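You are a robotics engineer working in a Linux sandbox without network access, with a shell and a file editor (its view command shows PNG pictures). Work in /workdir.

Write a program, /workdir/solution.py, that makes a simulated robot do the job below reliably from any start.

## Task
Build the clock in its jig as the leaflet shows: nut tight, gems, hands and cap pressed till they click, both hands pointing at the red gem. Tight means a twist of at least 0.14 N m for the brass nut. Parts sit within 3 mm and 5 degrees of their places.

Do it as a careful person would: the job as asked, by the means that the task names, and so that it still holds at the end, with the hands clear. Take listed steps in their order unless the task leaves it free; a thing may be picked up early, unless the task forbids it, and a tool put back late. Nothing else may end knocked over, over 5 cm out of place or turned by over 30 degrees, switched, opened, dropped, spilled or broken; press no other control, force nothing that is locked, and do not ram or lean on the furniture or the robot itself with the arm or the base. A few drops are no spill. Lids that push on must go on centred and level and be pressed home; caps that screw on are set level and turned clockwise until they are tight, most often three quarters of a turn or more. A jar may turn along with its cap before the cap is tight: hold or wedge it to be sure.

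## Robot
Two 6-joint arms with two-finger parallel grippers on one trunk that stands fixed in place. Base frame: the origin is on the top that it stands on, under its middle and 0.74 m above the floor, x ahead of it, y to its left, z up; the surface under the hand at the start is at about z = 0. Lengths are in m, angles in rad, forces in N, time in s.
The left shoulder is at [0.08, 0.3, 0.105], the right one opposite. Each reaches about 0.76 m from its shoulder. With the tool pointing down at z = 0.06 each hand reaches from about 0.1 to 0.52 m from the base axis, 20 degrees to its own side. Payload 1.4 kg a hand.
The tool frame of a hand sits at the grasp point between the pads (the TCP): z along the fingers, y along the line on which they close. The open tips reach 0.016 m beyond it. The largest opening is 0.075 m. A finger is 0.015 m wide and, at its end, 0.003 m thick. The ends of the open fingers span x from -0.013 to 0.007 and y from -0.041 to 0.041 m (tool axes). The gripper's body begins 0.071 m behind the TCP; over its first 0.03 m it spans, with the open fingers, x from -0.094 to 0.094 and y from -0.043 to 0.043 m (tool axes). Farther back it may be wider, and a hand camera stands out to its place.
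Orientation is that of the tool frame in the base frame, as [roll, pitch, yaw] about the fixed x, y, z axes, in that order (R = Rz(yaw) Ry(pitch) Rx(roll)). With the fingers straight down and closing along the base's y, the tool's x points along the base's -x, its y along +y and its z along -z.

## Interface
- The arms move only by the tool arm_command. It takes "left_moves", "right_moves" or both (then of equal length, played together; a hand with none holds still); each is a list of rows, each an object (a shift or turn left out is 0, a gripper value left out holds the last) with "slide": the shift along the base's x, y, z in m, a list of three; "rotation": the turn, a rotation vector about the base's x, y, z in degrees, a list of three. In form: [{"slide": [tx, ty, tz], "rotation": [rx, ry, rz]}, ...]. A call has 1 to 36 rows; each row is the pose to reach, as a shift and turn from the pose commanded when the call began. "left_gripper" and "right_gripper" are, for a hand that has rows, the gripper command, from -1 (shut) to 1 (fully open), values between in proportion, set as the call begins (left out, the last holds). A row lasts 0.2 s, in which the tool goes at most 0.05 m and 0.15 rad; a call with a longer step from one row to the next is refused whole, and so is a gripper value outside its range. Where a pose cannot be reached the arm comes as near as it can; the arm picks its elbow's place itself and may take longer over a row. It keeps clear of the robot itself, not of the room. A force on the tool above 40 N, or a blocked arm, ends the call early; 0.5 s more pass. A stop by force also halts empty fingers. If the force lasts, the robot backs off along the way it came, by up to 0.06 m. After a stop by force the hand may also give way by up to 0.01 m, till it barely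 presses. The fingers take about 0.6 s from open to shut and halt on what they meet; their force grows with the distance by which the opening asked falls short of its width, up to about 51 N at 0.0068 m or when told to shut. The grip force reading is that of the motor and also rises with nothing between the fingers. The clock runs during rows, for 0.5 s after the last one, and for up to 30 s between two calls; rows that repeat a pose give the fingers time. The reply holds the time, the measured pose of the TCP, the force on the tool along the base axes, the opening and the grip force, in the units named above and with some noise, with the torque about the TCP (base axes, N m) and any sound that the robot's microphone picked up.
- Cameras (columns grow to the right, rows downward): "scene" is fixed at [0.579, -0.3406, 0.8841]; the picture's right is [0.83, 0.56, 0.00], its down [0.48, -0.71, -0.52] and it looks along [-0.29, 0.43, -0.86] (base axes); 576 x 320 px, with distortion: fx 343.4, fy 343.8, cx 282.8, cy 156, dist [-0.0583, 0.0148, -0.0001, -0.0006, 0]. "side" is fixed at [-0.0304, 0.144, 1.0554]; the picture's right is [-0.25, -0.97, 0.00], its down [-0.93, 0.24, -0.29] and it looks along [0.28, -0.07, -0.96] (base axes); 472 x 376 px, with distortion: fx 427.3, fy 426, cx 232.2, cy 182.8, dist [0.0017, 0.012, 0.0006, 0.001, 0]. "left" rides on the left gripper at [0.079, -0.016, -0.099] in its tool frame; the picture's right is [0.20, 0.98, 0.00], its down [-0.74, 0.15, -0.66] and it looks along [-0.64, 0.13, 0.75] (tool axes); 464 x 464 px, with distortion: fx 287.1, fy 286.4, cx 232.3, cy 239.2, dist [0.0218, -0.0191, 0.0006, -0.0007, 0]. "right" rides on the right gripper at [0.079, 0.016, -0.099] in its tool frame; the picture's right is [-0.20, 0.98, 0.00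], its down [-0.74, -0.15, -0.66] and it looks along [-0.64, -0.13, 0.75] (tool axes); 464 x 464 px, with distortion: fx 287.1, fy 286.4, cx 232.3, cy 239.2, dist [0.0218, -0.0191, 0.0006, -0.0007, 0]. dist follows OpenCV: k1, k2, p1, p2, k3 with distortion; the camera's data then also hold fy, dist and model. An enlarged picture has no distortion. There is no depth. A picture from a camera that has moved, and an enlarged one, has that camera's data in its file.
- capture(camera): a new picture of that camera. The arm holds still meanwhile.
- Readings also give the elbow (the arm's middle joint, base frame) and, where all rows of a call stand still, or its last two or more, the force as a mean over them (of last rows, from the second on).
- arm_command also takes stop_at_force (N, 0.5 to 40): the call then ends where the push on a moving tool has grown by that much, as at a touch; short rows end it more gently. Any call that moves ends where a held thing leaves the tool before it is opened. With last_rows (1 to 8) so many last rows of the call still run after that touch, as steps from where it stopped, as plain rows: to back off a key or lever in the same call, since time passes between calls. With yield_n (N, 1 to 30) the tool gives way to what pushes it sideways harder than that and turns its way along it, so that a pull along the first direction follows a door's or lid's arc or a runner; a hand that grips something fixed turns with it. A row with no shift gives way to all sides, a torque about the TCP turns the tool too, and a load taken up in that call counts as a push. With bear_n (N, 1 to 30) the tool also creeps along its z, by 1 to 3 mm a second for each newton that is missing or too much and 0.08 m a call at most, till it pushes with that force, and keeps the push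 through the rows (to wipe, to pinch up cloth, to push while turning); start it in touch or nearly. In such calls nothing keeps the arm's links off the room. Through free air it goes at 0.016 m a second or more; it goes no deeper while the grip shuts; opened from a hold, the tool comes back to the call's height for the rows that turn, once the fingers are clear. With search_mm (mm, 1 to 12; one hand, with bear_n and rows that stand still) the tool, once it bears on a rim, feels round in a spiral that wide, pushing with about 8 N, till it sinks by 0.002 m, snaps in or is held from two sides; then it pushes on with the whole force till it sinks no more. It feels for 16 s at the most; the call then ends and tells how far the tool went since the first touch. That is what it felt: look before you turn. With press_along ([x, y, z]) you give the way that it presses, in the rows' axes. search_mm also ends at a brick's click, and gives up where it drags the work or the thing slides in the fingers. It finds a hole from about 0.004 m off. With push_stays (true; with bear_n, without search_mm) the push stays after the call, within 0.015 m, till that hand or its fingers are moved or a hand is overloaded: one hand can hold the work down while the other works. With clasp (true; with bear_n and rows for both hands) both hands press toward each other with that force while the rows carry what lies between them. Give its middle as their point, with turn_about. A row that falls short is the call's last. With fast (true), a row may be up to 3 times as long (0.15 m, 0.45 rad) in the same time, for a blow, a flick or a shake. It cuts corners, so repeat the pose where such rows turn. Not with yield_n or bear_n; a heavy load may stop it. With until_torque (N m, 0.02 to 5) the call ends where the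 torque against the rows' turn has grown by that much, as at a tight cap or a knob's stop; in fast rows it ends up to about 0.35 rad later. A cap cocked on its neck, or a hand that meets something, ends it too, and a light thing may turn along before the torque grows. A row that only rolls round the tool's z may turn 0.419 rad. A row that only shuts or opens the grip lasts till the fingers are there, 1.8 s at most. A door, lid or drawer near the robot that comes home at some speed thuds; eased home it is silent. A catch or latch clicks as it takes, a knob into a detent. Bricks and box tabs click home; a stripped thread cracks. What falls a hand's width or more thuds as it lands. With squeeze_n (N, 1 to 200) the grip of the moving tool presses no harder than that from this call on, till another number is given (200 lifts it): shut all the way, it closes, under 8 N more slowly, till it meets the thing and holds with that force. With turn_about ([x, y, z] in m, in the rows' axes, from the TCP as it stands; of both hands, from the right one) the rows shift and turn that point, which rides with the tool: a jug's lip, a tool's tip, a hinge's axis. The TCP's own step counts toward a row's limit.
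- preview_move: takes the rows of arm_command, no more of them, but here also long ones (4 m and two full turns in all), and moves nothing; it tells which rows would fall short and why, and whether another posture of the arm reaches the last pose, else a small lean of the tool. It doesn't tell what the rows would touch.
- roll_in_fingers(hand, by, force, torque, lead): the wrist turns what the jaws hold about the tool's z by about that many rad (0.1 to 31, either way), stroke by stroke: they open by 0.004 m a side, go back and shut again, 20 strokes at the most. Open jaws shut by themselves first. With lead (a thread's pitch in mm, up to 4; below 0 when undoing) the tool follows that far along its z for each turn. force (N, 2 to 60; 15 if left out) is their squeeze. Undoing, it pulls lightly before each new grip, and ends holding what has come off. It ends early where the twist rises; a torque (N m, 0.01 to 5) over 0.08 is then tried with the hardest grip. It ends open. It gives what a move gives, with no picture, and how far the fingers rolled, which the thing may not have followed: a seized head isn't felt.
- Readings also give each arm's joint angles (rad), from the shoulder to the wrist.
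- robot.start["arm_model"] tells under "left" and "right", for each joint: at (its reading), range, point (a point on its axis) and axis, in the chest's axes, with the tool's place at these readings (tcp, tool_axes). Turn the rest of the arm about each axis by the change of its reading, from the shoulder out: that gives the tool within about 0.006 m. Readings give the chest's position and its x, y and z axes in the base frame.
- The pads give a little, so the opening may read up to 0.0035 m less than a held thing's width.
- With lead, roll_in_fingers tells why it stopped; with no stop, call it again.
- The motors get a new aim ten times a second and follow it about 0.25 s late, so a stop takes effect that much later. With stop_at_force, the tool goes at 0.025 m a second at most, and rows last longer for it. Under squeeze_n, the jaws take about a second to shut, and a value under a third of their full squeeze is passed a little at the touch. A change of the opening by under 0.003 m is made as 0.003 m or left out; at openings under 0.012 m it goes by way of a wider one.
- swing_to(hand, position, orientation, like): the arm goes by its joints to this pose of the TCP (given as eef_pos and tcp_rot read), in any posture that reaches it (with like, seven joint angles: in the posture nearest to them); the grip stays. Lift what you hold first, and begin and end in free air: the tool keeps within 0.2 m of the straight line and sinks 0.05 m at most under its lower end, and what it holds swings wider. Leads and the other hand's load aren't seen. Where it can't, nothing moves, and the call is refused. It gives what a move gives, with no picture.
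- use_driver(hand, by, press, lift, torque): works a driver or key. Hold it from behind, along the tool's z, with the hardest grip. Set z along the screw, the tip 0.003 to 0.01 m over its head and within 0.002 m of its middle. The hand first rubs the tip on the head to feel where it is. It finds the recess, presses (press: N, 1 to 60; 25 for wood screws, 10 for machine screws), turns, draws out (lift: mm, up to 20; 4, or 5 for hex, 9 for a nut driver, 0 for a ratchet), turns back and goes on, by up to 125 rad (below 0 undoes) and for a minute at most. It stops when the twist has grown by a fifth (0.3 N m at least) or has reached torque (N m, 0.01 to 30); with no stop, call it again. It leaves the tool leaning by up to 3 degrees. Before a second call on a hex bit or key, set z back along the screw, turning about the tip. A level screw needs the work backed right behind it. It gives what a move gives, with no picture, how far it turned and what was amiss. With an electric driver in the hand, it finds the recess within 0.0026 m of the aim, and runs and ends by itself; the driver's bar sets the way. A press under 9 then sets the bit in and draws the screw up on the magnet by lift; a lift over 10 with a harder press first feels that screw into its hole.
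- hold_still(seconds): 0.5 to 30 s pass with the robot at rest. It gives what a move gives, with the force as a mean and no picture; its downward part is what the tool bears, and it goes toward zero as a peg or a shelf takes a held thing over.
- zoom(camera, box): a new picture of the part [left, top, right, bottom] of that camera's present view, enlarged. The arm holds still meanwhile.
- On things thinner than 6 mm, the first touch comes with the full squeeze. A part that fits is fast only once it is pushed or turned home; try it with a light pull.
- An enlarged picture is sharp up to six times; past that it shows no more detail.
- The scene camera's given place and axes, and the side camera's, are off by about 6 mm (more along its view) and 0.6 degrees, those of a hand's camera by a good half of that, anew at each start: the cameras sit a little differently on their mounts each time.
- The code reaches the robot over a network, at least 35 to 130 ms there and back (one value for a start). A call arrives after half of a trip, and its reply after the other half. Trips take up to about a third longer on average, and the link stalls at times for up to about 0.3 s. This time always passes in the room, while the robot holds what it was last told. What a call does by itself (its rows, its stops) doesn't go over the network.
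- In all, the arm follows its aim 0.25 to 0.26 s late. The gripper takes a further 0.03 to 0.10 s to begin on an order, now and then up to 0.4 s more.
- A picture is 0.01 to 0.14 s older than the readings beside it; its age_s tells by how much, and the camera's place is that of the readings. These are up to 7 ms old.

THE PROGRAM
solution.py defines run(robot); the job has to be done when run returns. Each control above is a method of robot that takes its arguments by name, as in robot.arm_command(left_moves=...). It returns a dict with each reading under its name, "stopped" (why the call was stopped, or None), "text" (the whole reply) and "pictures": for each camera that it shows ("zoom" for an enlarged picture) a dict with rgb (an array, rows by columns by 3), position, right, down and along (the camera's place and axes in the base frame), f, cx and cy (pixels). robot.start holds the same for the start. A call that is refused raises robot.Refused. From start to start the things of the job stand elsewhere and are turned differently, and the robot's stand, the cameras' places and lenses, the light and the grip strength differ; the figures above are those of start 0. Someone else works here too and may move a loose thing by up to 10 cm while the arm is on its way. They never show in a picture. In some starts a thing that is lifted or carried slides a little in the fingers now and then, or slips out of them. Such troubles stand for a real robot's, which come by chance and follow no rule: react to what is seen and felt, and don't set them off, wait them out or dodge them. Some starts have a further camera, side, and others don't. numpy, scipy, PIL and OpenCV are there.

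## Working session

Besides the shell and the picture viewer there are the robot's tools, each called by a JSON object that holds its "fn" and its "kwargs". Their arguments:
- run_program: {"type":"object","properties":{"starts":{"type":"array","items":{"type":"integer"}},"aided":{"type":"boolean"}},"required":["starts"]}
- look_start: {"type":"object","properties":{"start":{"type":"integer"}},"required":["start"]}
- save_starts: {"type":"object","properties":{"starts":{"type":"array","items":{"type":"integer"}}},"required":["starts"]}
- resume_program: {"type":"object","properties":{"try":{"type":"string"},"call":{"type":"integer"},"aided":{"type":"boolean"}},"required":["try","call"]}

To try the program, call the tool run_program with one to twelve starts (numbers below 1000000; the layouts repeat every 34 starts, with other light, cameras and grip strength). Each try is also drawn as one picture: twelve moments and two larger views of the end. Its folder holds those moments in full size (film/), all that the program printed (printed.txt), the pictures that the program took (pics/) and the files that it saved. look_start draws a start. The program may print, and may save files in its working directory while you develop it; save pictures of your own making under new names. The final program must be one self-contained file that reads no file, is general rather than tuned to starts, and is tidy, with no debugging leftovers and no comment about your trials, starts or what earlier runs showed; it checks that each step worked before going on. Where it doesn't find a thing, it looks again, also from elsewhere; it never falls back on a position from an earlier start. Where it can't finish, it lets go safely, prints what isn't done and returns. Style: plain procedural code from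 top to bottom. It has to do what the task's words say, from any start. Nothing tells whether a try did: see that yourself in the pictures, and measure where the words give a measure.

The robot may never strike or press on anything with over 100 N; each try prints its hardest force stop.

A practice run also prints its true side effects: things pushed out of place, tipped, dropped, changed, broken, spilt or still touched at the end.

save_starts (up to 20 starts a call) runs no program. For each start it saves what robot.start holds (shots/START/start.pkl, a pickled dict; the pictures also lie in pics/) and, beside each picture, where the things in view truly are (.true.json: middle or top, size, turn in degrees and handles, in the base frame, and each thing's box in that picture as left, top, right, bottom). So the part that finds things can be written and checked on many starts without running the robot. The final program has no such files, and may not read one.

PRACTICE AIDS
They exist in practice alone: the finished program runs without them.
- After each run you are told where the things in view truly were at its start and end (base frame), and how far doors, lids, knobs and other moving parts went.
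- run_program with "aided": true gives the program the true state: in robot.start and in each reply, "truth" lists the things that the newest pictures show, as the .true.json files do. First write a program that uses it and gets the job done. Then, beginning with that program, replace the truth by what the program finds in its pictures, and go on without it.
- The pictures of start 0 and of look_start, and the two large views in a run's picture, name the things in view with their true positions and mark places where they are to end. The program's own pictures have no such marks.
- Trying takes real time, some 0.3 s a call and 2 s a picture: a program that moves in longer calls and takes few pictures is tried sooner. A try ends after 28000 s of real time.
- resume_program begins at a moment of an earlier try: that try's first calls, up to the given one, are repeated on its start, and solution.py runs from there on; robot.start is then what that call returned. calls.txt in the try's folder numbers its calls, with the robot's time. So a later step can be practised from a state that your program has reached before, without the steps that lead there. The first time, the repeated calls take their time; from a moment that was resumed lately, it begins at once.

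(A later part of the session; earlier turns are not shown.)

```bash
cd /workdir && cat src/30_vision* src/35_table*
```

```text
# ---------------------------------------------------------------- pictures

# Hue and its spread in degrees; saturation where it starts, is full, and ends; brightness from and to (the table's is 1).
COLOURS = {
    "red": (358, 13, 0.40, 0.65, 2, 0.2, 9), "pink": (340, 15, 0.12, 0.32, 0.7, 0.45, 9),
    "blue": (222, 18, 0.20, 0.50, 2, 0.15, 9), "green": (135, 30, 0.15, 0.45, 2, 0.1, 9),
    "purple": (282, 26, 0.15, 0.42, 2, 0.15, 9), "label": (108, 16, 0.30, 0.55, 2, 0.35, 9),
    "rubber": (5, 11, 0.45, 0.70, 2, 0.3, 9), "brass": (40, 14, 0.22, 0.82, 2, 0.15, 9),
    "steel": (0, 999, -1, 0, 0.27, 0.3, 9), "black": (0, 999, -1, 0, 0.4, 0, 0.55), "white": (0, 999, -1, 0, 0.22, 0.85, 9),
    "pine": (35, 10, 0.18, 0.32, 0.55, 0.4, 9), "oak": (29, 8, 0.40, 0.56, 0.78, 0.25, 9),
    "navy": (228, 25, 0.15, 0.40, 2, 0.1, 1.3), "yellow": (56, 14, 0.22, 0.50, 2, 0.4, 9),
    "orange": (29, 13, 0.30, 0.58, 2, 0.6, 9), "brown": (20, 13, 0.30, 0.55, 2, 0.1, 1.0),
}

mount_given = {}
mount_error = {hand: np.zeros(6) for hand in HANDS}
table_colour = {}


def camera_pose(picture):
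    axes = np.array([picture["right"], picture["down"], picture["along"]], float).T
    return pose(Rotation.from_matrix(axes).as_matrix(), picture["position"])


def mount(hand):
    return nudged(np.eye(4), mount_error[hand]) @ mount_given[hand]


def view_of(camera, picture):
    view = Record(camera=camera, raw=picture["rgb"].astype(np.float32), given=camera_pose(picture),
                  K=np.array([[picture["f"], 0, picture["cx"]], [0, picture.get("fy", picture["f"]), picture["cy"]], [0, 0, 1]]),
                  dist=np.array(picture.get("dist", np.zeros(5)), float), gap=reading.get(camera + "_finger_gap"))
    return refreshed(view)


def refreshed(view):
    """Applies what is known by now of the arm, the camera's mount and its colour cast."""
    view.rgb = view.raw / table_colour.get(view.camera, np.float32(130))
    view.T, view.gripper = view.given, []
    if view.camera in HANDS:
        view.q = motor_angles(view.camera, view.given @ inverse(mount_given[view.camera]))
        view.tool = pose_at(view.camera, view.q)
        view.T = view.tool @ mount(view.camera)
        view.gripper = gripper_shape(view.gap)
    view.eye = view.T[:3, 3]
    return view


def project(view, points):
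    local = (np.asarray(points, float) - view.eye) @ view.T[:3, :3]
    flat = local[..., :2] / np.maximum(local[..., 2:], 1e-3)
    x, y = flat[..., 0], flat[..., 1]
    k1, k2, p1, p2 = view.dist[:4]
    r2 = np.minimum(x * x + y * y, 2.0)
    grow = 1 + k1 * r2 + k2 * r2 * r2
    bent = np.stack([x * grow + 2 * p1 * x * y + p2 * (r2 + 2 * x * x), y * grow + 2 * p2 * x * y + p1 * (r2 + 2 * y * y)], -1)
    return bent * view.K.diagonal()[:2] + view.K[:2, 2]


def on_plane(view, pixels, z):
    flat = cv2.undistortPoints(np.asarray(pixels, float).reshape(-1, 1, 2), view.K, view.dist).reshape(-1, 2)
    rays = np.c_[flat, np.ones(len(flat))] @ view.T[:3, :3].T
    return view.eye + rays * ((z - view.eye[2]) / np.minimum(rays[:, 2:], -1e-3))


def pixel_size(view, point):
    return max((point - view.eye) @ view.T[:3, 2], 0.02) / view.K[0, 0]


def sample(view, pixels):
    pixels = pixels.astype(np.float32)
    return cv2.remap(view.rgb, pixels[..., 0], pixels[..., 1], cv2.INTER_LINEAR, borderMode=cv2.BORDER_REPLICATE)


def standing_out(tone, window):
    """From 0 to 1: how far each pixel rises over its surroundings in the window."""
    tone = tone.astype(np.float32)
    return np.clip((tone - cv2.morphologyEx(tone, cv2.MORPH_OPEN, np.ones(window, np.uint8)) - 0.08) / 0.25, 0, 1)


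def likeness(rgb, colour, window=(1, 99)):
    """From 0 to 1: how well each pixel has this colour. Pale and black also have to stand out within the window."""
    if colour == "pale":
        return standing_out(np.log(rgb.min(-1) + 0.05), window)
    hue, spread, faint, full, vivid, dark, bright = COLOURS[colour]
    h, s, v = np.moveaxis(cv2.cvtColor(np.ascontiguousarray(rgb, np.float32), cv2.COLOR_RGB2HSV), -1, 0)
    v = np.log(np.maximum(v, 0.01))
    margins = [(spread - np.abs((h - hue + 180) % 360 - 180)) / 6, (s - faint) / (full - faint) - 0.5, (vivid - s) / 0.12,
               (v - float(np.log(dark + 0.002))) / 0.5, (float(np.log(bright)) - v) / 0.5]
    return np.clip(np.min(margins, axis=0) + 0.5, 0, 1) * (standing_out(-v, window) if colour == "black" else 1)


def contrast(rgb, colour):
    """From 0 to 1: how much paler, or else darker, each pixel is than those right round it. Soft shadows don't count."""
    tone = np.log(rgb.min(-1) + 0.05) if colour == "pale" else -np.log(rgb.max(-1) + 0.05)
    return np.clip(0.5 + (tone - cv2.GaussianBlur(tone, (0, 0), 4)) / 0.15, 0, 1)


def blocked(eye, points, solids, margin=0.0, reach=1.0):
    """Which of the lines of sight from the eye to the points meet one of the solids."""
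    hit = np.zeros(len(points), bool)
    for piece in solids:
        if piece.planes is not None:
            rate = (points - eye) @ piece.planes[:, :3].T + 1e-15
            crossing = (margin - piece.planes[:, 3] - piece.planes[:, :3] @ eye) / rate
            hit |= np.where(rate < 0, crossing, 0).max(1) < np.minimum(np.where(rate > 0, crossing, 9).min(1), reach)
    return hit


def in_sight(view, points, margin=0.7 * MM):
    pixels = project(view, points)
    seen = np.all((pixels > 2) & (pixels < np.array(view.rgb.shape[1::-1]) - 3), axis=1)
    if view.gripper:
        back = inverse(view.tool)
        seen[seen] = ~blocked(placed(back, view.eye), placed(back, points[seen]), view.gripper, margin)
    return seen


# ---------------------------------------------------------------- fitting a shape to a picture

def outline_of(view, shape, T, count=300):
    """Points on the edges of the shape that face the camera, with their outward normals in the picture and colours."""
    eye = placed(inverse(T), view.eye)
    loops = []
    for piece in shape:
        corners = piece.points
        if piece.planes is not None:
            corners = corners[cv2.convexHull(project(view, placed(T, corners)).astype(np.float32), clockwise=True, returnPoints=False)[:, 0]]
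        elif eye[2] < corners[0, 2]:
            continue
        corners = np.r_[corners, corners[:1]]
        loops.append((piece, corners, np.r_[0, np.cumsum(np.linalg.norm(np.diff(corners, axis=0), axis=1))]))
    spacing = max(sum(way[-1] for _, _, way in loops) / count, 1.5 * pixel_size(view, T[:3, 3]))
    points, normals, colours = [], [], []
    for piece, corners, way in loops:
        at = np.arange(min(spacing, way[-1]) / 2, way[-1], spacing)
        here, ahead = (np.stack([np.interp(s, way, c) for c in corners.T], 1) for s in (at, at + 0.01 * MM))
        others = [other for other in shape if other is not piece]
        free = ~blocked(eye, here, others, -0.1 * MM)
        if piece.colour:
            free &= ~blocked(eye, here, [other for other in others if other.colour == piece.colour and piece.planes is not None], 0.1 * MM, 9)
        along = unit(project(view, placed(T, ahead[free])) - project(view, placed(T, here[free])))
        points.append(placed(T, here[free]))
        normals.append(along[:, ::-1] * [-1, 1])
        colours += [piece.colour or ""] * free.sum()
    return np.concatenate(points), np.concatenate(normals), np.array(colours)


def grid(reach, step):
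    """Shifts within reach along each axis."""
    axes = [np.arange(-np.floor(r / step + 0.01), np.floor(r / step + 0.01) + 1) * step for r in reach]
    return np.stack(np.meshgrid(*axes), -1).reshape(-1, 3)


def open_pixels(view):
    """1 where the picture shows something other than the gripper."""
    mask = np.ones(view.rgb.shape[:2], np.uint8)
    for piece in view.gripper:
        cv2.fillConvexPoly(mask, cv2.convexHull(project(view, placed(view.tool, piece.points)).round().astype(np.int32)), 0)
    return cv2.erode(mask, np.ones((5, 5), np.uint8))


def match(view, shape, starts, shifts, step, count=120, rate=likeness):
    """Tries each start with each shift. For each start: how well the colours fill the outline, and the best pose."""
    width = max(0.7 * step / pixel_size(view, starts[0][:3, 3]), 1.0)
    visible = open_pixels(view).astype(np.float32)
    maps = {colour: cv2.GaussianBlur(rate(view.rgb, colour), (0, 0), 0.5 * width) for colour in {piece.colour for piece in shape} - {None}}
    found = []
    for T in starts:
        points, normals, colours = outline_of(view, shape, T, count)
        total, seen = 0.0, 0.0
        for colour in set(colours) - {""}:
            pixels = project(view, points[colours == colour] + shifts[:, None]).astype(np.float32)
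            across = (normals[colours == colour] * width).astype(np.float32)
            inner, outer, shown = (cv2.remap(image, at, None, cv2.INTER_LINEAR) for image, at in
                                   ((maps[colour], pixels - across), (maps[colour], pixels + across), (visible, pixels)))
            total, seen = total + np.sum((inner - outer) * shown, axis=1), seen + shown.sum(1)
        score = total / np.maximum(seen, 0.6 * np.sum(colours != ""))
        found.append((score.max(), shifted(T, shifts[score.argmax()])))
    return sorted(found, key=lambda entry: -entry[0])


def seek_edges(view, pixels, normals, colours, reach):
    """How far along each normal the picture's edge lies, within reach, and from 0 to 1 how clear it is."""
    step = max(reach / 8, 0.5)
    half, side = max(int(round(0.9 / step)), 1), 6
    offsets = np.arange(-int(reach / step) - 1 - side, int(reach / step) + 2 + side) * step
    lines = pixels[:, None] + normals[:, None] * offsets[:, None]
    rgb = np.mean([sample(view, lines + k * step * normals[:, None, ::-1] * [-1, 1]) for k in (-1, 0, 1)], axis=0)
    tone = np.log(rgb + 0.12)
    tone -= 0.6 * tone.mean(-1, keepdims=True)
    score = np.linalg.norm(np.roll(tone, half, 1) - np.roll(tone, -half, 1), axis=-1)[:, side:-side]
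    weight = np.full(score.shape, 0.7)
    for colour in set(colours) - {""}:
        like = likeness(rgb[colours == colour], colour)
        fall = np.mean([np.roll(like, k, 1) - np.roll(like, -k, 1) for k in range(half, side + 1)], axis=0)[:, side:-side]
        weight[colours == colour] = np.clip(0.15 + 1.7 * fall, 0.02, 1)
    offsets, rows = offsets[side:-side], np.arange(len(score))
    peaks = (score[:, 1:-1] >= score[:, :-2]) & (score[:, 1:-1] >= score[:, 2:])
    strength = (score / (score + 0.08) * weight)[:, 1:-1] * peaks
    best = np.argmax(strength * np.exp(-0.7 * (offsets[1:-1] / reach) ** 2), axis=1)
    before, peak, after = (score[rows, best + i] for i in range(3))
    fraction = np.clip(0.5 * (after - before) / (2 * peak - before - after + 1e-9), -0.5, 0.5)
    return offsets[best + 1] + fraction * step, np.clip(1.6 * strength[rows, best], 0, 1)


def fit(views, shape, start, slack, reach, axes=np.eye(3), count=300, expected=None, size_doubt=0.0):
    """Moves the shape from start till its edges lie on those in the views.

    slack: how far (rad and m, about and along the axes) it may lie from the expected pose, or else from start.
    reach: how far edges are sought at first. The result's quality runs from 0 to 1.
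    """
    prior = np.eye(8)  # the last two unknowns are how much blur swells all outlines, and how much larger the thing looks than it is
    prior[:6, :6] = np.kron(np.eye(2), axes.T) / np.asarray(slack)[:, None]
    T = start
    for scale in (1, 1, 0.6, 0.4, 0.25, 0.15, 0.1, 0.1):
        rows, misses, weights, spans = [], [], [], []
        for view in views:
            points, normals, colours = outline_of(view, shape, T, count)
            seen = in_sight(view, points)
            if seen.sum() < 8:
                continue
            points, normals, colours = points[seen], normals[seen], colours[seen]
            pixels = project(view, points)
            size = pixel_size(view, T[:3, 3])
            span = max(scale * reach / size, 1.5, 0.6 * MM / size)
            miss, clear = seek_edges(view, pixels, normals, colours, span)
            slope = np.stack([np.sum((project(view, points + 1e-5 * e) - pixels) * normals, 1) for e in np.eye(3)], 1) / 1e-5
            noise = max(0.7, 0.12 * MM / size)
            arms = points - T[:3, 3]
            swell = np.full(len(slope), max(0.2, 0.1 * MM / size))
            rows.append(np.c_[np.cross(arms, slope), slope, swell, size_doubt * np.sum(arms * slope, axis=1)] / noise)
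            misses.append(miss / noise)
            weights.append(clear)
            spans.append(np.full(len(miss), span / noise))
        if not rows:
            return Record(T=start, quality=0.0, knowledge=np.zeros((6, 6)))
        rows, misses, weights, spans = (np.concatenate(part) for part in (rows, misses, weights, spans))
        move, pull = np.zeros(8), prior.T @ prior @ np.r_[difference(start if expected is None else expected, T), 0, 0]
        for _ in range(4):
            trust = weights / (1 + ((misses - rows @ move) / (0.35 * spans)) ** 2)
            knowledge = rows.T @ (rows * trust[:, None])
            move = np.linalg.solve(knowledge + prior.T @ prior, rows.T @ (trust * misses) + pull)
        T = nudged(T, move)
    return Record(T=T, quality=float(np.mean(trust)), knowledge=knowledge[:6, :6])


# ---------------------------------------------------------------- calibration

fixes = []


def find_fingers(views):
    """Sets the camera's place on its hand by where the finger tips show."""
    shifts = []
    for view in views:
        tips, T, bare = view.gripper[:2], view.tool, Record(**{**vars(view), "gripper": []})
        start = match(bare, tips, [T], grid([0.010, 0.010, 0.020], 2 * MM) @ view.T[:3, :3].T, 2 * MM)[0][1]
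        found = fit([bare], tips, start, [1e-4] * 3 + [0.01] * 3, 2.5 * MM)
        if found.quality > 0.45:
            shifts.append((inverse(found.T) @ T)[:3, 3])
    if not shifts:
        raise Trouble(f"the {views[0].camera} camera does not show the fingers")
    mount_error[views[0].camera][3:] += np.median(shifts, axis=0)


def add_fix(view, thing, found):
    """Keeps where a view showed a thing that lies level at a known height."""
    spread = [0.2 * DEG] * 3 + [1 * MM + 0.003 * np.linalg.norm(found.T[:3, 3] - view.eye)] * 3
    covariance = 6 * np.linalg.inv(found.knowledge + np.eye(6)) + np.diag(spread) ** 2
    fixes.append(Record(hand=view.camera, q=view.q, thing=thing,
                        seen=inverse(view.T) @ found.T, weight=np.linalg.inv(np.linalg.cholesky(covariance))))


def calibrate():
    """Finds the errors of the arms and the tilts of their cameras with which all fixes agree, and where the things then lie."""
    seen = list({id(fix.thing): fix.thing for fix in fixes}.values())
    index = {id(thing): 30 + 3 * i for i, thing in enumerate(seen)}
    likely = np.tile(np.r_[[2.5 * DEG] * 6, [0.8 * DEG] * 2, 0.1 * DEG, [4 * MM] * 3, [0.3 * DEG] * 3], 2)

    def place(x, thing):
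        i = index[id(thing)]
        return level([x[i], x[i + 1], thing.T[2, 3]], x[i + 2])

    def misses(x):
        errors = {hand: x[15 * i:15 * i + 15] for i, hand in enumerate(HANDS)}
        feet = {hand: foot_of(hand, errors[hand][:12]) for hand in HANDS}
        mounts = {hand: pose(turn(errors[hand][12:]), mount_error[hand][3:]) @ mount_given[hand] for hand in HANDS}
        shown = np.array([feet[fix.hand] @ forward(fix.q + errors[fix.hand][:6]) @ mounts[fix.hand] @ fix.seen for fix in fixes])
        meant = np.array([place(x, fix.thing) for fix in fixes])
        apart = np.c_[turn_of(shown[:, :3, :3] @ meant[:, :3, :3].transpose(0, 2, 1)), (shown - meant)[:, :3, 3]]
        return np.concatenate([x[:30] / likely] + [fix.weight @ d for fix, d in zip(fixes, apart)])

    if not fixes:
        return
    x = np.concatenate([np.r_[arm_error[hand], mount_error[hand][:3]] for hand in HANDS] + [[*thing.T[:2, 3], yaw_of(thing.T)] for thing in seen])
    for loss in ("soft_l1", "cauchy"):
        x = least_squares(misses, x, loss=loss, f_scale=2.0, x_scale=0.01, max_nfev=15, ftol=1e-4).x
    for i, hand in enumerate(HANDS):
        arm_error[hand], mount_error[hand][:3] = x[15 * i:15 * i + 12], x[15 * i + 12:15 * i + 15]
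    for thing in seen:
        thing.T = place(x, thing)
    return misses(x)[30:].reshape(-1, 6)


# ---------------------------------------------------------------- what lies on the table, as a map of heights

MAP_CORNER, MAP_CELLS = np.array([-0.2, -0.9]), (1100, 1800)
POSTS = [(-32, 81), (-32, 31), (-32, -19), (-32, -69), (28, 86), (28, -14)]
ROBOT_FEET = [lathe(None, (52, 0), (52, 30)), lathe(None, (35, 0), (35, 400)),
              *[piece for y in (300, -300) for piece in (prism(None, oblong(20, 100, y - 102, y + 102), 0, 5), lathe(None, (48, 0), (48, 200), at=(60, y)))]]
# What stands with a thing without being part of its shape. The leaflet leans behind the jig, the lantern kit stands to its right.
AROUND = {
    "base": [prism(None, oblong(-14, 14, -116, 116), 0, 8),
             *[prism(None, oblong(185 + 0.3 * z, 400, -190, 290), 0, z + 20) for z in range(0, 300, 20)],
             prism(None, oblong(-80, 400, -900, -437), 0, 18), prism(None, oblong(-70, 400, -900, -451), 0, 135), prism(None, oblong(110, 400, -900, -451), 0, 175)],
    "board": [lathe(None, (6, 8), (6, 18), at=at) for at in POSTS],
}

things = []


def all_of(kind):
    return [thing for thing in things if thing.kind == kind]


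def loose(*kinds):
    return [thing for thing in things if thing.kind in kinds and not thing.fixed]


def all_but(thing):
    return [rest for rest in things if rest is not thing]


def the(kind):
    if not all_of(kind):
        raise Trouble(f"the {kind} was not found")
    return all_of(kind)[0]


def note(kind, T):
    things.append(Record(kind=kind, T=T, fixed=False, tried=[], laid=0))
    return things[-1]


def forget(thing):
    things[:] = all_but(thing)


def cells(points):
    return np.clip(np.round((np.asarray(points)[..., :2] - MAP_CORNER) / MM), 0, np.array(MAP_CELLS) - 1).astype(np.int32)


def height_map(among, widen=0.0):
    """The greatest height over each square mm, with every outline widened."""
    bodies = [piece.points for piece in ROBOT_FEET] + [
        placed(thing.T, piece.points) for thing in among for piece in SHAPES[thing.kind] + AROUND.get(thing.kind, []) if piece.planes is not None]
    heights = np.zeros(MAP_CELLS, np.float32)
    for points in sorted(bodies, key=lambda points: points[:, 2].max()):
        outline = cv2.convexHull(cells(points)[:, ::-1].copy())
        cv2.fillConvexPoly(heights, outline, points[:, 2].max())
        if widen:
            cv2.polylines(heights, [outline], True, points[:, 2].max(), int(2 * widen / MM))
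    return heights


def height_at(heights, points):
    at = cells(points)
    return heights[at[..., 0], at[..., 1]]
```

```bash
cd /workdir && cat src/37_moving* src/40_survey* src/45_small*
```

```text
# ---------------------------------------------------------------- moving clear of things

SHOULDER = np.eye(6)[1]
LIFTS = (0, 0.06, 0.12, 0.2, 0.3, 0.45)
lenses = {}


def corners_of(kind):
    return np.concatenate([piece.points for piece in SHAPES[kind]])


def gripper_points(gap):
    """Points on the finger ends and on the rest of the gripper, in the tool frame."""
    half = gap / 2 / MM
    ends = [(x, side * (half + y), z) for z, heel, thick in ((16, -6, 3), (9, -11.6, 4.2), (2, -17.3, 5.4), (-11.3, -28, 7.7))
            for x in np.linspace(heel, 6.5, 4) for y in (0, thick) for side in (1, -1)]
    rest = [(x, side * (half + y), z) for x, y, z in ((-53, 13, -35), (-23, 15, -35), (7, 17, -35), (7, 27, -58), (-23, 20, -58), (-53, 13, -58), (-94, 4, -62))
            for side in (1, -1)]
    rest += [(-96, y, -55) for y in (-43, -25, 0, 25, 43)]
    rest += [(x, side * y, z) for x, y in ((-94, 25), (-70, 43), (-44, 43), (-18, 43), (8, 43), (45, 20)) for side in (1, 0, -1) for z in (-71, -86, -101)]
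    rest += [(x, y, z) for x in (78, 95, 112) for y in (-33, 0, 33) for z in (-98, -115, -132)]
    rest += [(x, y, z) for x in (-82, -63, -44, -25, -6) for y in (-40, 0, 40) for z in (-120, -140, -160, -180, -200)]
    return np.array(ends) * MM, np.array(rest) * MM


def clearance(heights, points):
    return np.min(points[..., 2] - height_at(heights, points))


def room_around(among):
    return Record(fine=height_map(among, 1.5 * MM), wide=height_map(among, 10 * MM))


def fits(room, T, gap):
    ends, rest = gripper_points(gap)
    return clearance(room.fine, placed(T, ends)) > 0.3 * MM and clearance(room.wide, placed(T, rest)) > 4 * MM


def joint_way(hand, corners, step=0.09):
    way = []
    for a, b in zip(corners, corners[1:]):
        count = int(np.ceil(np.abs(b - a).max() / step))
        way += [pose_at(hand, a + (b - a) * (i + 1) / count) for i in range(count)]
        way += way[-1:]
    return way


def travel(hand, T, held=None):
    """Goes to T by the joints, lifted at the shoulder as far as it takes to pass over everything."""
    trim[hand] = 0.0
    first, last = joints_for(hand, tool(hand))[0], joints_for(hand, T)[0]
    points = np.concatenate(gripper_points(opening[hand]) + ((placed(held.inside, corners_of(held.thing.kind)),) if held else ()))
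    heights = height_map([thing for thing in things if not held or thing is not held.thing], 15 * MM)
    best = (-np.inf, None)
    for up, down in sorted(((a, b) for a in LIFTS for b in LIFTS), key=sum):
        corners = [first, first - up * SHOULDER, last - down * SHOULDER, last]
        clear = min(clearance(heights, placed(step, points)) for step in [pose_at(hand, corners[1])] + joint_way(hand, corners[1:3], 0.04))
        best = max(best, (clear, corners), key=lambda entry: entry[0])
        if clear > 15 * MM:
            break
    follow(hand, joint_way(hand, best[1]) or [T])
    if np.linalg.norm((tool(hand) - T)[:3, 3]) > 0.035:
        raise Trouble(f"the {hand} hand does not get to its aim")


def settle(hand, T, aside, height):
    """Takes up what the soft joints leave undone. Every move scatters a little, so it asks less with each try."""
    for moves in range(10):
        miss = difference(T, tool(hand))
        if np.linalg.norm(miss / [3 * DEG, 3 * DEG, 3 * DEG, aside, aside, height]) < 1.1 ** moves:
            return True
        if moves > 2 and np.linalg.norm(miss[3:]) > 12 * MM:
            raise Trouble(f"the {hand} hand does not get to its aim")
        follow(hand, [T], 0.01)
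        if np.linalg.norm(reading[hand + "_contact_force"]) > 20:
            raise Trouble(f"something is in the way of the {hand} hand")
    return False


def rise(hand, height):
    """Goes straight up, as far as the arm can."""
    while height > 0 and joints_for(hand, shifted(tool(hand), height * UP))[1] < -0.1:
        height -= 5 * MM
    follow(hand, [shifted(tool(hand), height * UP)], 0.012)


def park(hand):
    q = np.array([90 * DEG if hand == "left" else -90 * DEG, 0.15, 1.45, 1.35, 0, 0])
    if np.abs(joints_for(hand, tool(hand))[0] - q).max() > 0.2:
        travel(hand, pose_at(hand, q))


def bearing_of(hand, point):
    return np.arctan2(*(point - ARM_BASE[hand])[1::-1])


def viewpoint(hand, point, room, distance=0.22, aside=0.0):
    """A tool pose from which the hand's camera sees the point clear of the fingers, or None."""
    poses = []
    for lean in np.arange(-10, 61, 10) * DEG:
        for heading in np.arange(-100, 101, 20) * DEG:
            for away in np.array([1, 0.85, 1.2, 1.4]) * distance:
                R = hand_turn(bearing_of(hand, point) + heading, lean)
                T = pose(R, point - R @ placed(mount(hand), away * unit(np.array([0, -0.4, 1]))))
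                poses.append((abs(heading - aside) + 1.5 * abs(lean) + 2 * abs(away / distance - 1), T))
    for _, T in sorted(poses, key=lambda entry: entry[0]):
        if joints_for(hand, T)[1] > 0.06 and fits(room, shifted(T, -0.02 * UP), FULL_GAP):
            return T
    return None


def take(hand, box=None):
    picture = call("capture", camera=hand)["pictures"][hand] if box is None else call("zoom", camera=hand, box=box)["pictures"]["zoom"]
    read_pose[hand] = camera_pose(picture) @ inverse(mount_given[hand])
    return view_of(hand, picture)


def close_up(hand, point, radius):
    """An enlarged picture of what lies within radius of the point."""
    lens, size = lenses[hand], lenses[hand].size
    lens.T = tool(hand) @ mount(hand)
    lens.eye = lens.T[:3, 3]
    half = int(np.clip(radius / pixel_size(lens, point), size.min() / 12, size.min() / 2))
    middle = np.clip(project(lens, point), half, size - half).astype(int)
    return take(hand, [int(edge) for edge in (*(middle - half), *(middle + half))])


# ---------------------------------------------------------------- finding the large things

# Colour by which it is first spotted, height of that colour, height of its foot, turns to try in degrees.
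LARGE = {
    "dial": ("yellow", 0.034, PEDESTAL_TOP, range(0, 30, 6)),
    "base": ("oak", BASE_TOP, 0.0, range(-18, 19, 6)),
    "tray": ("pine", TRAY_TOP, 0.0, range(-90, 90, 9)),
    "board": ("pine", BOARD_TOP, 0.0, range(-45, 46, 6)),
}
ROUGH, LEVEL = [6 * DEG] * 3 + [0.03] * 3, [1 * DEG, 1 * DEG, 6 * DEG, 0.01, 0.01, 4 * MM]


def learn_colour_cast(views):
    """Takes the grey of the table as white."""
    pixels = np.concatenate([view.raw[:len(view.raw) // (3 if view.gripper else 1):3, ::3].reshape(-1, 3) for view in views])
    pixels = pixels[pixels.max(1) > np.percentile(pixels.max(1), 30)] + 1
    grey = np.median(pixels[np.ptp(pixels, axis=1) < 0.25 * pixels.max(1)], axis=0)
    for _ in range(2):
        grey = np.median(pixels[np.ptp(np.log(pixels / grey), axis=1) < 0.1], axis=0)
    table_colour[views[0].camera] = grey.astype(np.float32)


def patches(view, colour, z, least, most, sureness=0.6):
    """The middles of the patches of this colour that show between least and most square mm if they lie at height z."""
    mask = (likeness(view.rgb, colour, (25, 25)) > sureness) * open_pixels(view)
    _, _, stats, middles = cv2.connectedComponentsWithStats(mask)
    keep = np.nonzero(stats[1:, 4] > 3)[0] + 1
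    points = on_plane(view, middles[keep], z) if len(keep) else []
    return [p for p, count in zip(points, stats[keep, 4]) if least < count * (pixel_size(view, p) / MM) ** 2 < most
            and -0.03 < p[0] < 0.6 and np.linalg.norm(p - view.eye) < (0.65 if view.gripper else 1.5)]


def share_in_sight(view, shape, T):
    return np.mean(in_sight(view, outline_of(view, shape, T, 100)[0]))


def twelve_o_clock(view, T):
    """The dial's pose with x toward its white triangle, or None where that doesn't show."""
    turns = [T @ level((0, 0, 0), hour * np.pi / 6) for hour in range(12)]
    spots = np.array([placed(t, [[56 * MM, 0, 4 * MM]])[0] for t in turns])
    white = sample(view, project(view, spots)[None])[0].min(1) * in_sight(view, spots)
    best, second = np.argsort(-white)[:2]
    return turns[best] if white[best] > max(0.7, 1.7 * white[second]) else None


def fit_large(view, kind, starts, slack, reach):
    found = max((fit([view], SHAPES[kind], T, slack, reach) for T in starts), key=lambda f: f.quality)
    return found if found.quality > (0.4 if kind == "dial" else 0.5) and share_in_sight(view, SHAPES[kind], found.T) > 0.55 else None


def refind(view, kind, T, slack, reach):
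    """Looks for the thing within reach of T."""
    if (T[:3, 3] - view.eye) @ view.T[:3, 2] < 0.05 or share_in_sight(view, SHAPES[kind], T) < 0.45:
        return None
    if reach < 10 * MM:
        return fit_large(view, kind, [T], slack, reach)
    starts = [T @ level([0, 0, z * slack[5]], a * DEG) for z in (-0.7, 0, 0.7) for a in (-7, 0, 7)]
    ranked = match(view, SHAPES[kind], starts, grid([reach, reach, 0], reach / 6), reach / 6)
    return fit_large(view, kind, [T for _, T in ranked[:3]], slack, reach / 2.5)


def spot_large(view, kind, slack, taken):
    """Looks for the thing anywhere in the view where the map of heights is not taken."""
    colour, top, foot, turns = LARGE[kind]
    results = []
    for seed in patches(view, colour, top, 900, 50000):
        if height_at(taken, seed) == 0:
            starts = [level([*seed[:2], foot], a * DEG) for a in turns]
            score, best = match(view, SHAPES[kind], starts, grid([0.07, 0.07, 0], 0.01), 0.01, 80)[0]
            results.append(score > 0.15 and height_at(taken, best[:3, 3]) == 0 and refind(view, kind, best, slack, 0.03))
    found = max(filter(None, results), key=lambda f: f.quality, default=None)
    if found and kind == "dial":
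        T = twelve_o_clock(view, found.T)
        found = None if T is None else fit_large(view, kind, [T], slack, 2 * MM)
    return found


def flat_at(T, z):
    return level([*T[:2, 3], z], yaw_of(T))


def find_large(views, kind, slack):
    """Notes the thing where most of the views show it."""
    taken = height_map(things)
    sightings = [(view, found) for view in views if (found := spot_large(view, kind, slack, taken))]
    groups = [[(view, other) for view, other in sightings if np.linalg.norm((found.T - other.T)[:2, 3]) < 2 * slack[3]
               and abs(wrap(yaw_of(found.T) - yaw_of(other.T))) < 15 * DEG] for _, found in sightings]
    if groups:
        group = max(groups, key=lambda group: sum(found.quality ** 3 for _, found in group))
        thing = note(kind, flat_at(max(group, key=lambda entry: entry[1].quality)[1].T, LARGE[kind][2]))
        for view, found in group:
            add_fix(view, thing, found)
        calibrate()


def take_bearings(views, reaches):
    """Calibrates the arms on the large things in these views."""
    for reach in reaches:
        fixes.clear()
        for view in map(refreshed, views):
            for thing in things:
                slack = [2 * DEG] * 3 + [0.01] * 3 if reach < 10 * MM else [4 * DEG] * 3 + [0.02] * 3
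                found = thing.kind in LARGE and refind(view, thing.kind, thing.T, slack, reach)
                if found:
                    add_fix(view, thing, found)
        calibrate()
    for view in views:
        refreshed(view)


# ---------------------------------------------------------------- finding the small parts

GEMS = ("red gem", "blue gem", "green gem", "pink gem", "gem")  # the last is one whose colour does not show
POINTED = ("movement", "hour hand", "minute hand")
# The tilts in degrees at which the parts may rest.
SMALL = {**dict.fromkeys(POINTED + ("rubber washer", "steel washer", "nut"), [0]), **dict.fromkeys(GEMS[:4], [0, 31, 90, 118, 134, 180]),
         "gem": [90, 118, 134, 180], "cap": [0, 90, 125, 180]}
# The colours by which parts are first spotted, with the least and most square mm of it and the kinds that it may be.
SEEDS = {"label": (150, 1000, ["movement"]), "rubber": (200, 700, ["rubber washer"]), "steel": (100, 500, ["steel washer"]),
         "black": (150, 900, ["hour hand"]), "pale": (150, 900, ["minute hand"]), "purple": (12, 200, ["cap"]),
         **{kind.split()[0]: (12, 300, [kind]) for kind in GEMS[:4]}, "brass": (50, 700, ["nut", "cap", "gem"])}

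false_sightings = []


def waist(kind):
    """The middle of the band by which the part is gripped, in its own frame."""
    return UP * {"movement": 25, "rubber washer": 2, "steel washer": 1}.get(kind, 4) * MM


def centre(thing):
    return placed(thing.T, waist(thing.kind))


def floor_map():
    return height_map([thing for thing in things if thing.kind not in SMALL])


def waist_height(kind, rotation, floor):
    """How high the waist of the part is when it rests on the floor."""
    in_hole = kind in GEMS and rotation[2, 2] > 0.97 and floor > BOARD_TOP + MM
    return floor + rotation[2] @ waist(kind) - (0 if in_hole else np.min(corners_of(kind) @ rotation[2]))


def by_waist(kind, rotation, point):
    return pose(rotation, point - rotation @ waist(kind))


def ways_to_rest(view, kind, point, floors, like=None):
    """The poses in which the part may lie on the line of sight to the point; for a clock hand, turned about like that pose."""
    under = height_at(floors, point + grid([5 * MM, 5 * MM, 0], 5 * MM))
    floor = float(np.median(under) if kind in GEMS + ("cap", "movement") else under.max())
    turns = [turn(UP * yaw * DEG) @ turn([0, tilt * DEG, 0]) for tilt in SMALL[kind]
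             for yaw in range(0, 360, 8 if kind in POINTED else 20 if tilt % 180 else 360)]
    if like is not None and "hand" in kind:
        turns = [R for R in turns if abs(wrap(yaw_of(R) - yaw_of(like))) < 20 * DEG]
    return [by_waist(kind, R, on_plane(view, project(view, point), waist_height(kind, R, floor))[0]) for R in turns]


def overlay(view, kind, starts, reach):
    """Slides a drawing of each start over the picture. For each: the share of it that its colours fill, and the pose there."""
    middle, span = placed(starts[0], waist(kind)), np.linalg.norm(corners_of(kind) - waist(kind), axis=1).max()
    size = pixel_size(view, middle)
    grain = max(min(span / 26, 1 * MM), reach / 60)
    zoom = size / grain
    half, slide = int(1.3 * span / size * zoom) + 4, int(reach / size * zoom) + 1
    offsets = np.arange(-half - slide, half + slide + 1) / zoom
    pixels = (project(view, middle) + np.stack(np.meshgrid(offsets, offsets), -1)).astype(np.float32)
    rgb = cv2.remap(cv2.GaussianBlur(view.rgb, (0, 0), 0.4 / min(zoom, 1)), pixels, None, cv2.INTER_LINEAR, borderMode=cv2.BORDER_REPLICATE)
    counts = cv2.remap(open_pixels(view), pixels, None, cv2.INTER_NEAREST)
    colours = sorted({piece.colour for piece in SHAPES[kind]} - {None})
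    if counts.any():
        rgb[counts == 0] = np.median(rgb[counts > 0], axis=0)
    likes = [likeness(rgb, colour, 2 * [int(0.022 / grain)]) for colour in colours]
    glare = np.clip(rgb.min(-1) - 2, -1, 0)
    votes = [np.clip(4 * (like - min(np.median(like * counts), 0.5)) - 1, glare, 1) * counts for like in likes]
    results = []
    for T in starts:
        drawing, anchor = np.zeros((2 * half + 1, 2 * half + 1), np.uint8), placed(T, waist(kind))
        from_above = (view.eye - anchor) @ T[:3, 2] > 0
        for piece in SHAPES[kind] if from_above else [piece for piece in SHAPES[kind][::-1] if piece.planes is not None]:
            corners = ((project(view, placed(T, piece.points)) - project(view, anchor)) * zoom * 0.97 + half) * 16
            cv2.fillConvexPoly(drawing, cv2.convexHull(corners.astype(np.int32)), (colours + [None]).index(piece.colour) + 1, cv2.LINE_8, 4)
        total = 0
        for i, vote in enumerate(votes):
            region = (drawing == i + 1).astype(np.float32)
            ring = cv2.dilate(region, np.ones((5, 5), np.uint8)) - region
            total = total + cv2.matchTemplate(vote, region, cv2.TM_CCORR) - cv2.matchTemplate(np.maximum(vote, 0), ring, cv2.TM_CCORR)
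        best = np.array(np.unravel_index(total.argmax(), total.shape)[::-1])
        results.append((total.max(), np.sum((drawing > 0) & (drawing <= len(colours))), shifted(T, view.T[:3, :2] @ (best - slide) * size / zoom)))
    area = np.mean([area for _, area, _ in results])
    return sorted(((total / area, T) for total, _, T in results), key=lambda entry: -entry[0])


def trace(view, kind, starts, reach):
    """Slides the outline of a clock hand over the picture's sharp edges, turning it a little. Gives what overlay gives."""
    turned = [T @ level((0, 0, 0), a * DEG) for T in starts for a in (-2.7, 0, 2.7)]
    return match(view, SHAPES[kind], turned, grid([reach, reach, 0], 0.8 * MM), 0.8 * MM, 100, contrast)


def grounded(view, found, floors):
    """The found pose, slid along the line of sight onto the likeliest floor."""
    point, R = centre(found), found.T[:3, :3]
    doubt = 2 * MM + 10 * pixel_size(view, point)
    options = []
    for floor in np.unique(height_at(floors, point + grid([0.024, 0.024, 0], 3 * MM))):
        moved = on_plane(view, project(view, point), waist_height(found.kind, R, floor))[0]
        over = np.any(height_at(floors, moved + grid([3 * MM, 3 * MM, 0], 3 * MM)) == floor)
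        options.append((((moved[2] - point[2]) / doubt) ** 2 + 12 * (not over) - min(floor, 0.05) / (6 * MM), moved))
    return by_waist(found.kind, R, min(options, key=lambda option: option[0])[1])


def fit_small(view, kind, T, slack, reach, axes=np.eye(3), expected=None, size_doubt=0.01):
    """Fits the part about its waist. The score tells how well its colours fill its outline."""
    offset = pose(None, waist(kind))
    shape = [Record(colour=piece.colour, points=piece.points - waist(kind),
                    planes=None if piece.planes is None else piece.planes @ offset) for piece in SHAPES[kind]]
    found = fit([view], shape, T @ offset, slack, reach, axes, 200, None if expected is None else expected @ offset, size_doubt)
    found.T, found.kind = found.T @ inverse(offset), kind
    found.score = overlay(view, kind, [found.T], 0)[0][0]
    return found


def gem_colour(view, T):
    """The kind of the gem at T by the colour of as much of its dome as shows."""
    dome = np.concatenate([circle(r * MM, z * MM) for r, z in ((7.1, 9.6), (6.2, 11.4), (4.6, 13), (2, 13.4))])
    points = placed(T, dome[~blocked(placed(inverse(T), view.eye), dome, SHAPES["gem"], -0.05 * MM)])
    points = points[in_sight(view, points)]
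    if len(points) < 4:
        return "gem"
    rgb = sample(view, project(view, points)[None])
    shares = [likeness(rgb, colour).mean() for colour in ("red", "blue", "green", "pink")]
    return GEMS[int(np.argmax(shares + [0.25]))]


def locate(view, kind, starts, reach, floors):
    """The best fit of a resting part that lies within reach of one of these poses, or None. sunk: how far under its floor it seems."""
    sharp = pixel_size(view, starts[0][:3, 3]) < 0.35 * MM
    ranked = trace(view, kind, starts, reach) if sharp and "hand" in kind else overlay(view, kind, starts, reach)
    if ranked[0][0] < 0.12:
        return None
    tilt = 4 * DEG if sharp and kind not in POINTED else 0.5 * DEG
    slack = [tilt, tilt, 10 * DEG] + [4 * MM if sharp else 1 * MM] * 3
    found = max((fit_small(view, kind, T, slack, (2.2 if kind in POINTED else 1.5) * MM, size_doubt=0.005) for _, T in ranked[:3 if sharp else 1]),
                key=lambda found: found.quality + found.score)
    resting = grounded(view, found, floors)
    slack = [0.3 * tilt, 0.3 * tilt, 10 * DEG, 8 * MM, 8 * MM, (2.5 if sharp else 1) * MM]
    found = fit_small(view, kind, found.T if sharp else resting, slack, 1.2 * MM, expected=resting, size_doubt=0.01 if sharp else 0.025)
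    found.sunk = (resting - found.T)[2] @ [*waist(kind), 1]
    if kind in GEMS:
        found.kind = gem_colour(view, found.T)
    least = 0.25 if kind in GEMS[:4] + ("cap",) else 0.55 if "hand" in kind and not sharp else 0.45
    return found if found.quality > least and found.score > 0.15 and share_in_sight(view, SHAPES[kind], found.T) > (0.5 if sharp else 0.7) else None


def noted_near(view, point, radius):
    """Whether a part is already noted close to the line of sight to the point."""
    ray = unit(point - view.eye)
    return any(np.linalg.norm(np.cross(placed(thing.T, piece.points.mean(0)) - view.eye, ray)) < radius
               for thing in things if thing.kind in SMALL for piece in SHAPES[thing.kind])


def find_small(views, fallen=()):
    """Notes the parts that the views show, going by the clearest sightings first. Only the fallen kinds are sought on the clock."""
    def wanted(kinds):
        return [kind for kind in kinds if kind in GEMS or not all_of(kind)]

    floors = floor_map()
    seeds = [(colour == "brass", pixel_size(view, seed) / unit(view.eye - seed)[2], view, kinds, seed) for view in views
             for colour, (least, most, kinds) in SEEDS.items() if wanted(kinds)
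             for seed in patches(view, colour, 0.016, least, most) if pixel_size(view, seed) < 1.15 * MM]
    for _, _, view, kinds, seed in sorted(seeds, key=lambda entry: entry[:2]):
        highest = 0.05 if set(kinds) & set(fallen) else 0.02
        if height_at(floors, seed) > highest or noted_near(view, seed, 11 * MM):
            continue
        fits = [locate(view, kind, ways_to_rest(view, kind, seed, floors), 0.036 if kind in POINTED else 0.007, floors) for kind in wanted(kinds)]
        found = max(filter(None, fits), key=lambda found: found.quality + found.score, default=None)
        if not found or found.T[2, 3] > highest + 0.015 or noted_near(view, centre(found), 9 * MM):
            continue
        mistaken = sum(np.linalg.norm(centre(found) - place) < 0.012 for place in false_sightings) > 1
        if not mistaken and (found.quality > 0.38 or found.T[2, 3] < 0.035):
            note(found.kind, shifted(found.T, found.sunk * UP))
```

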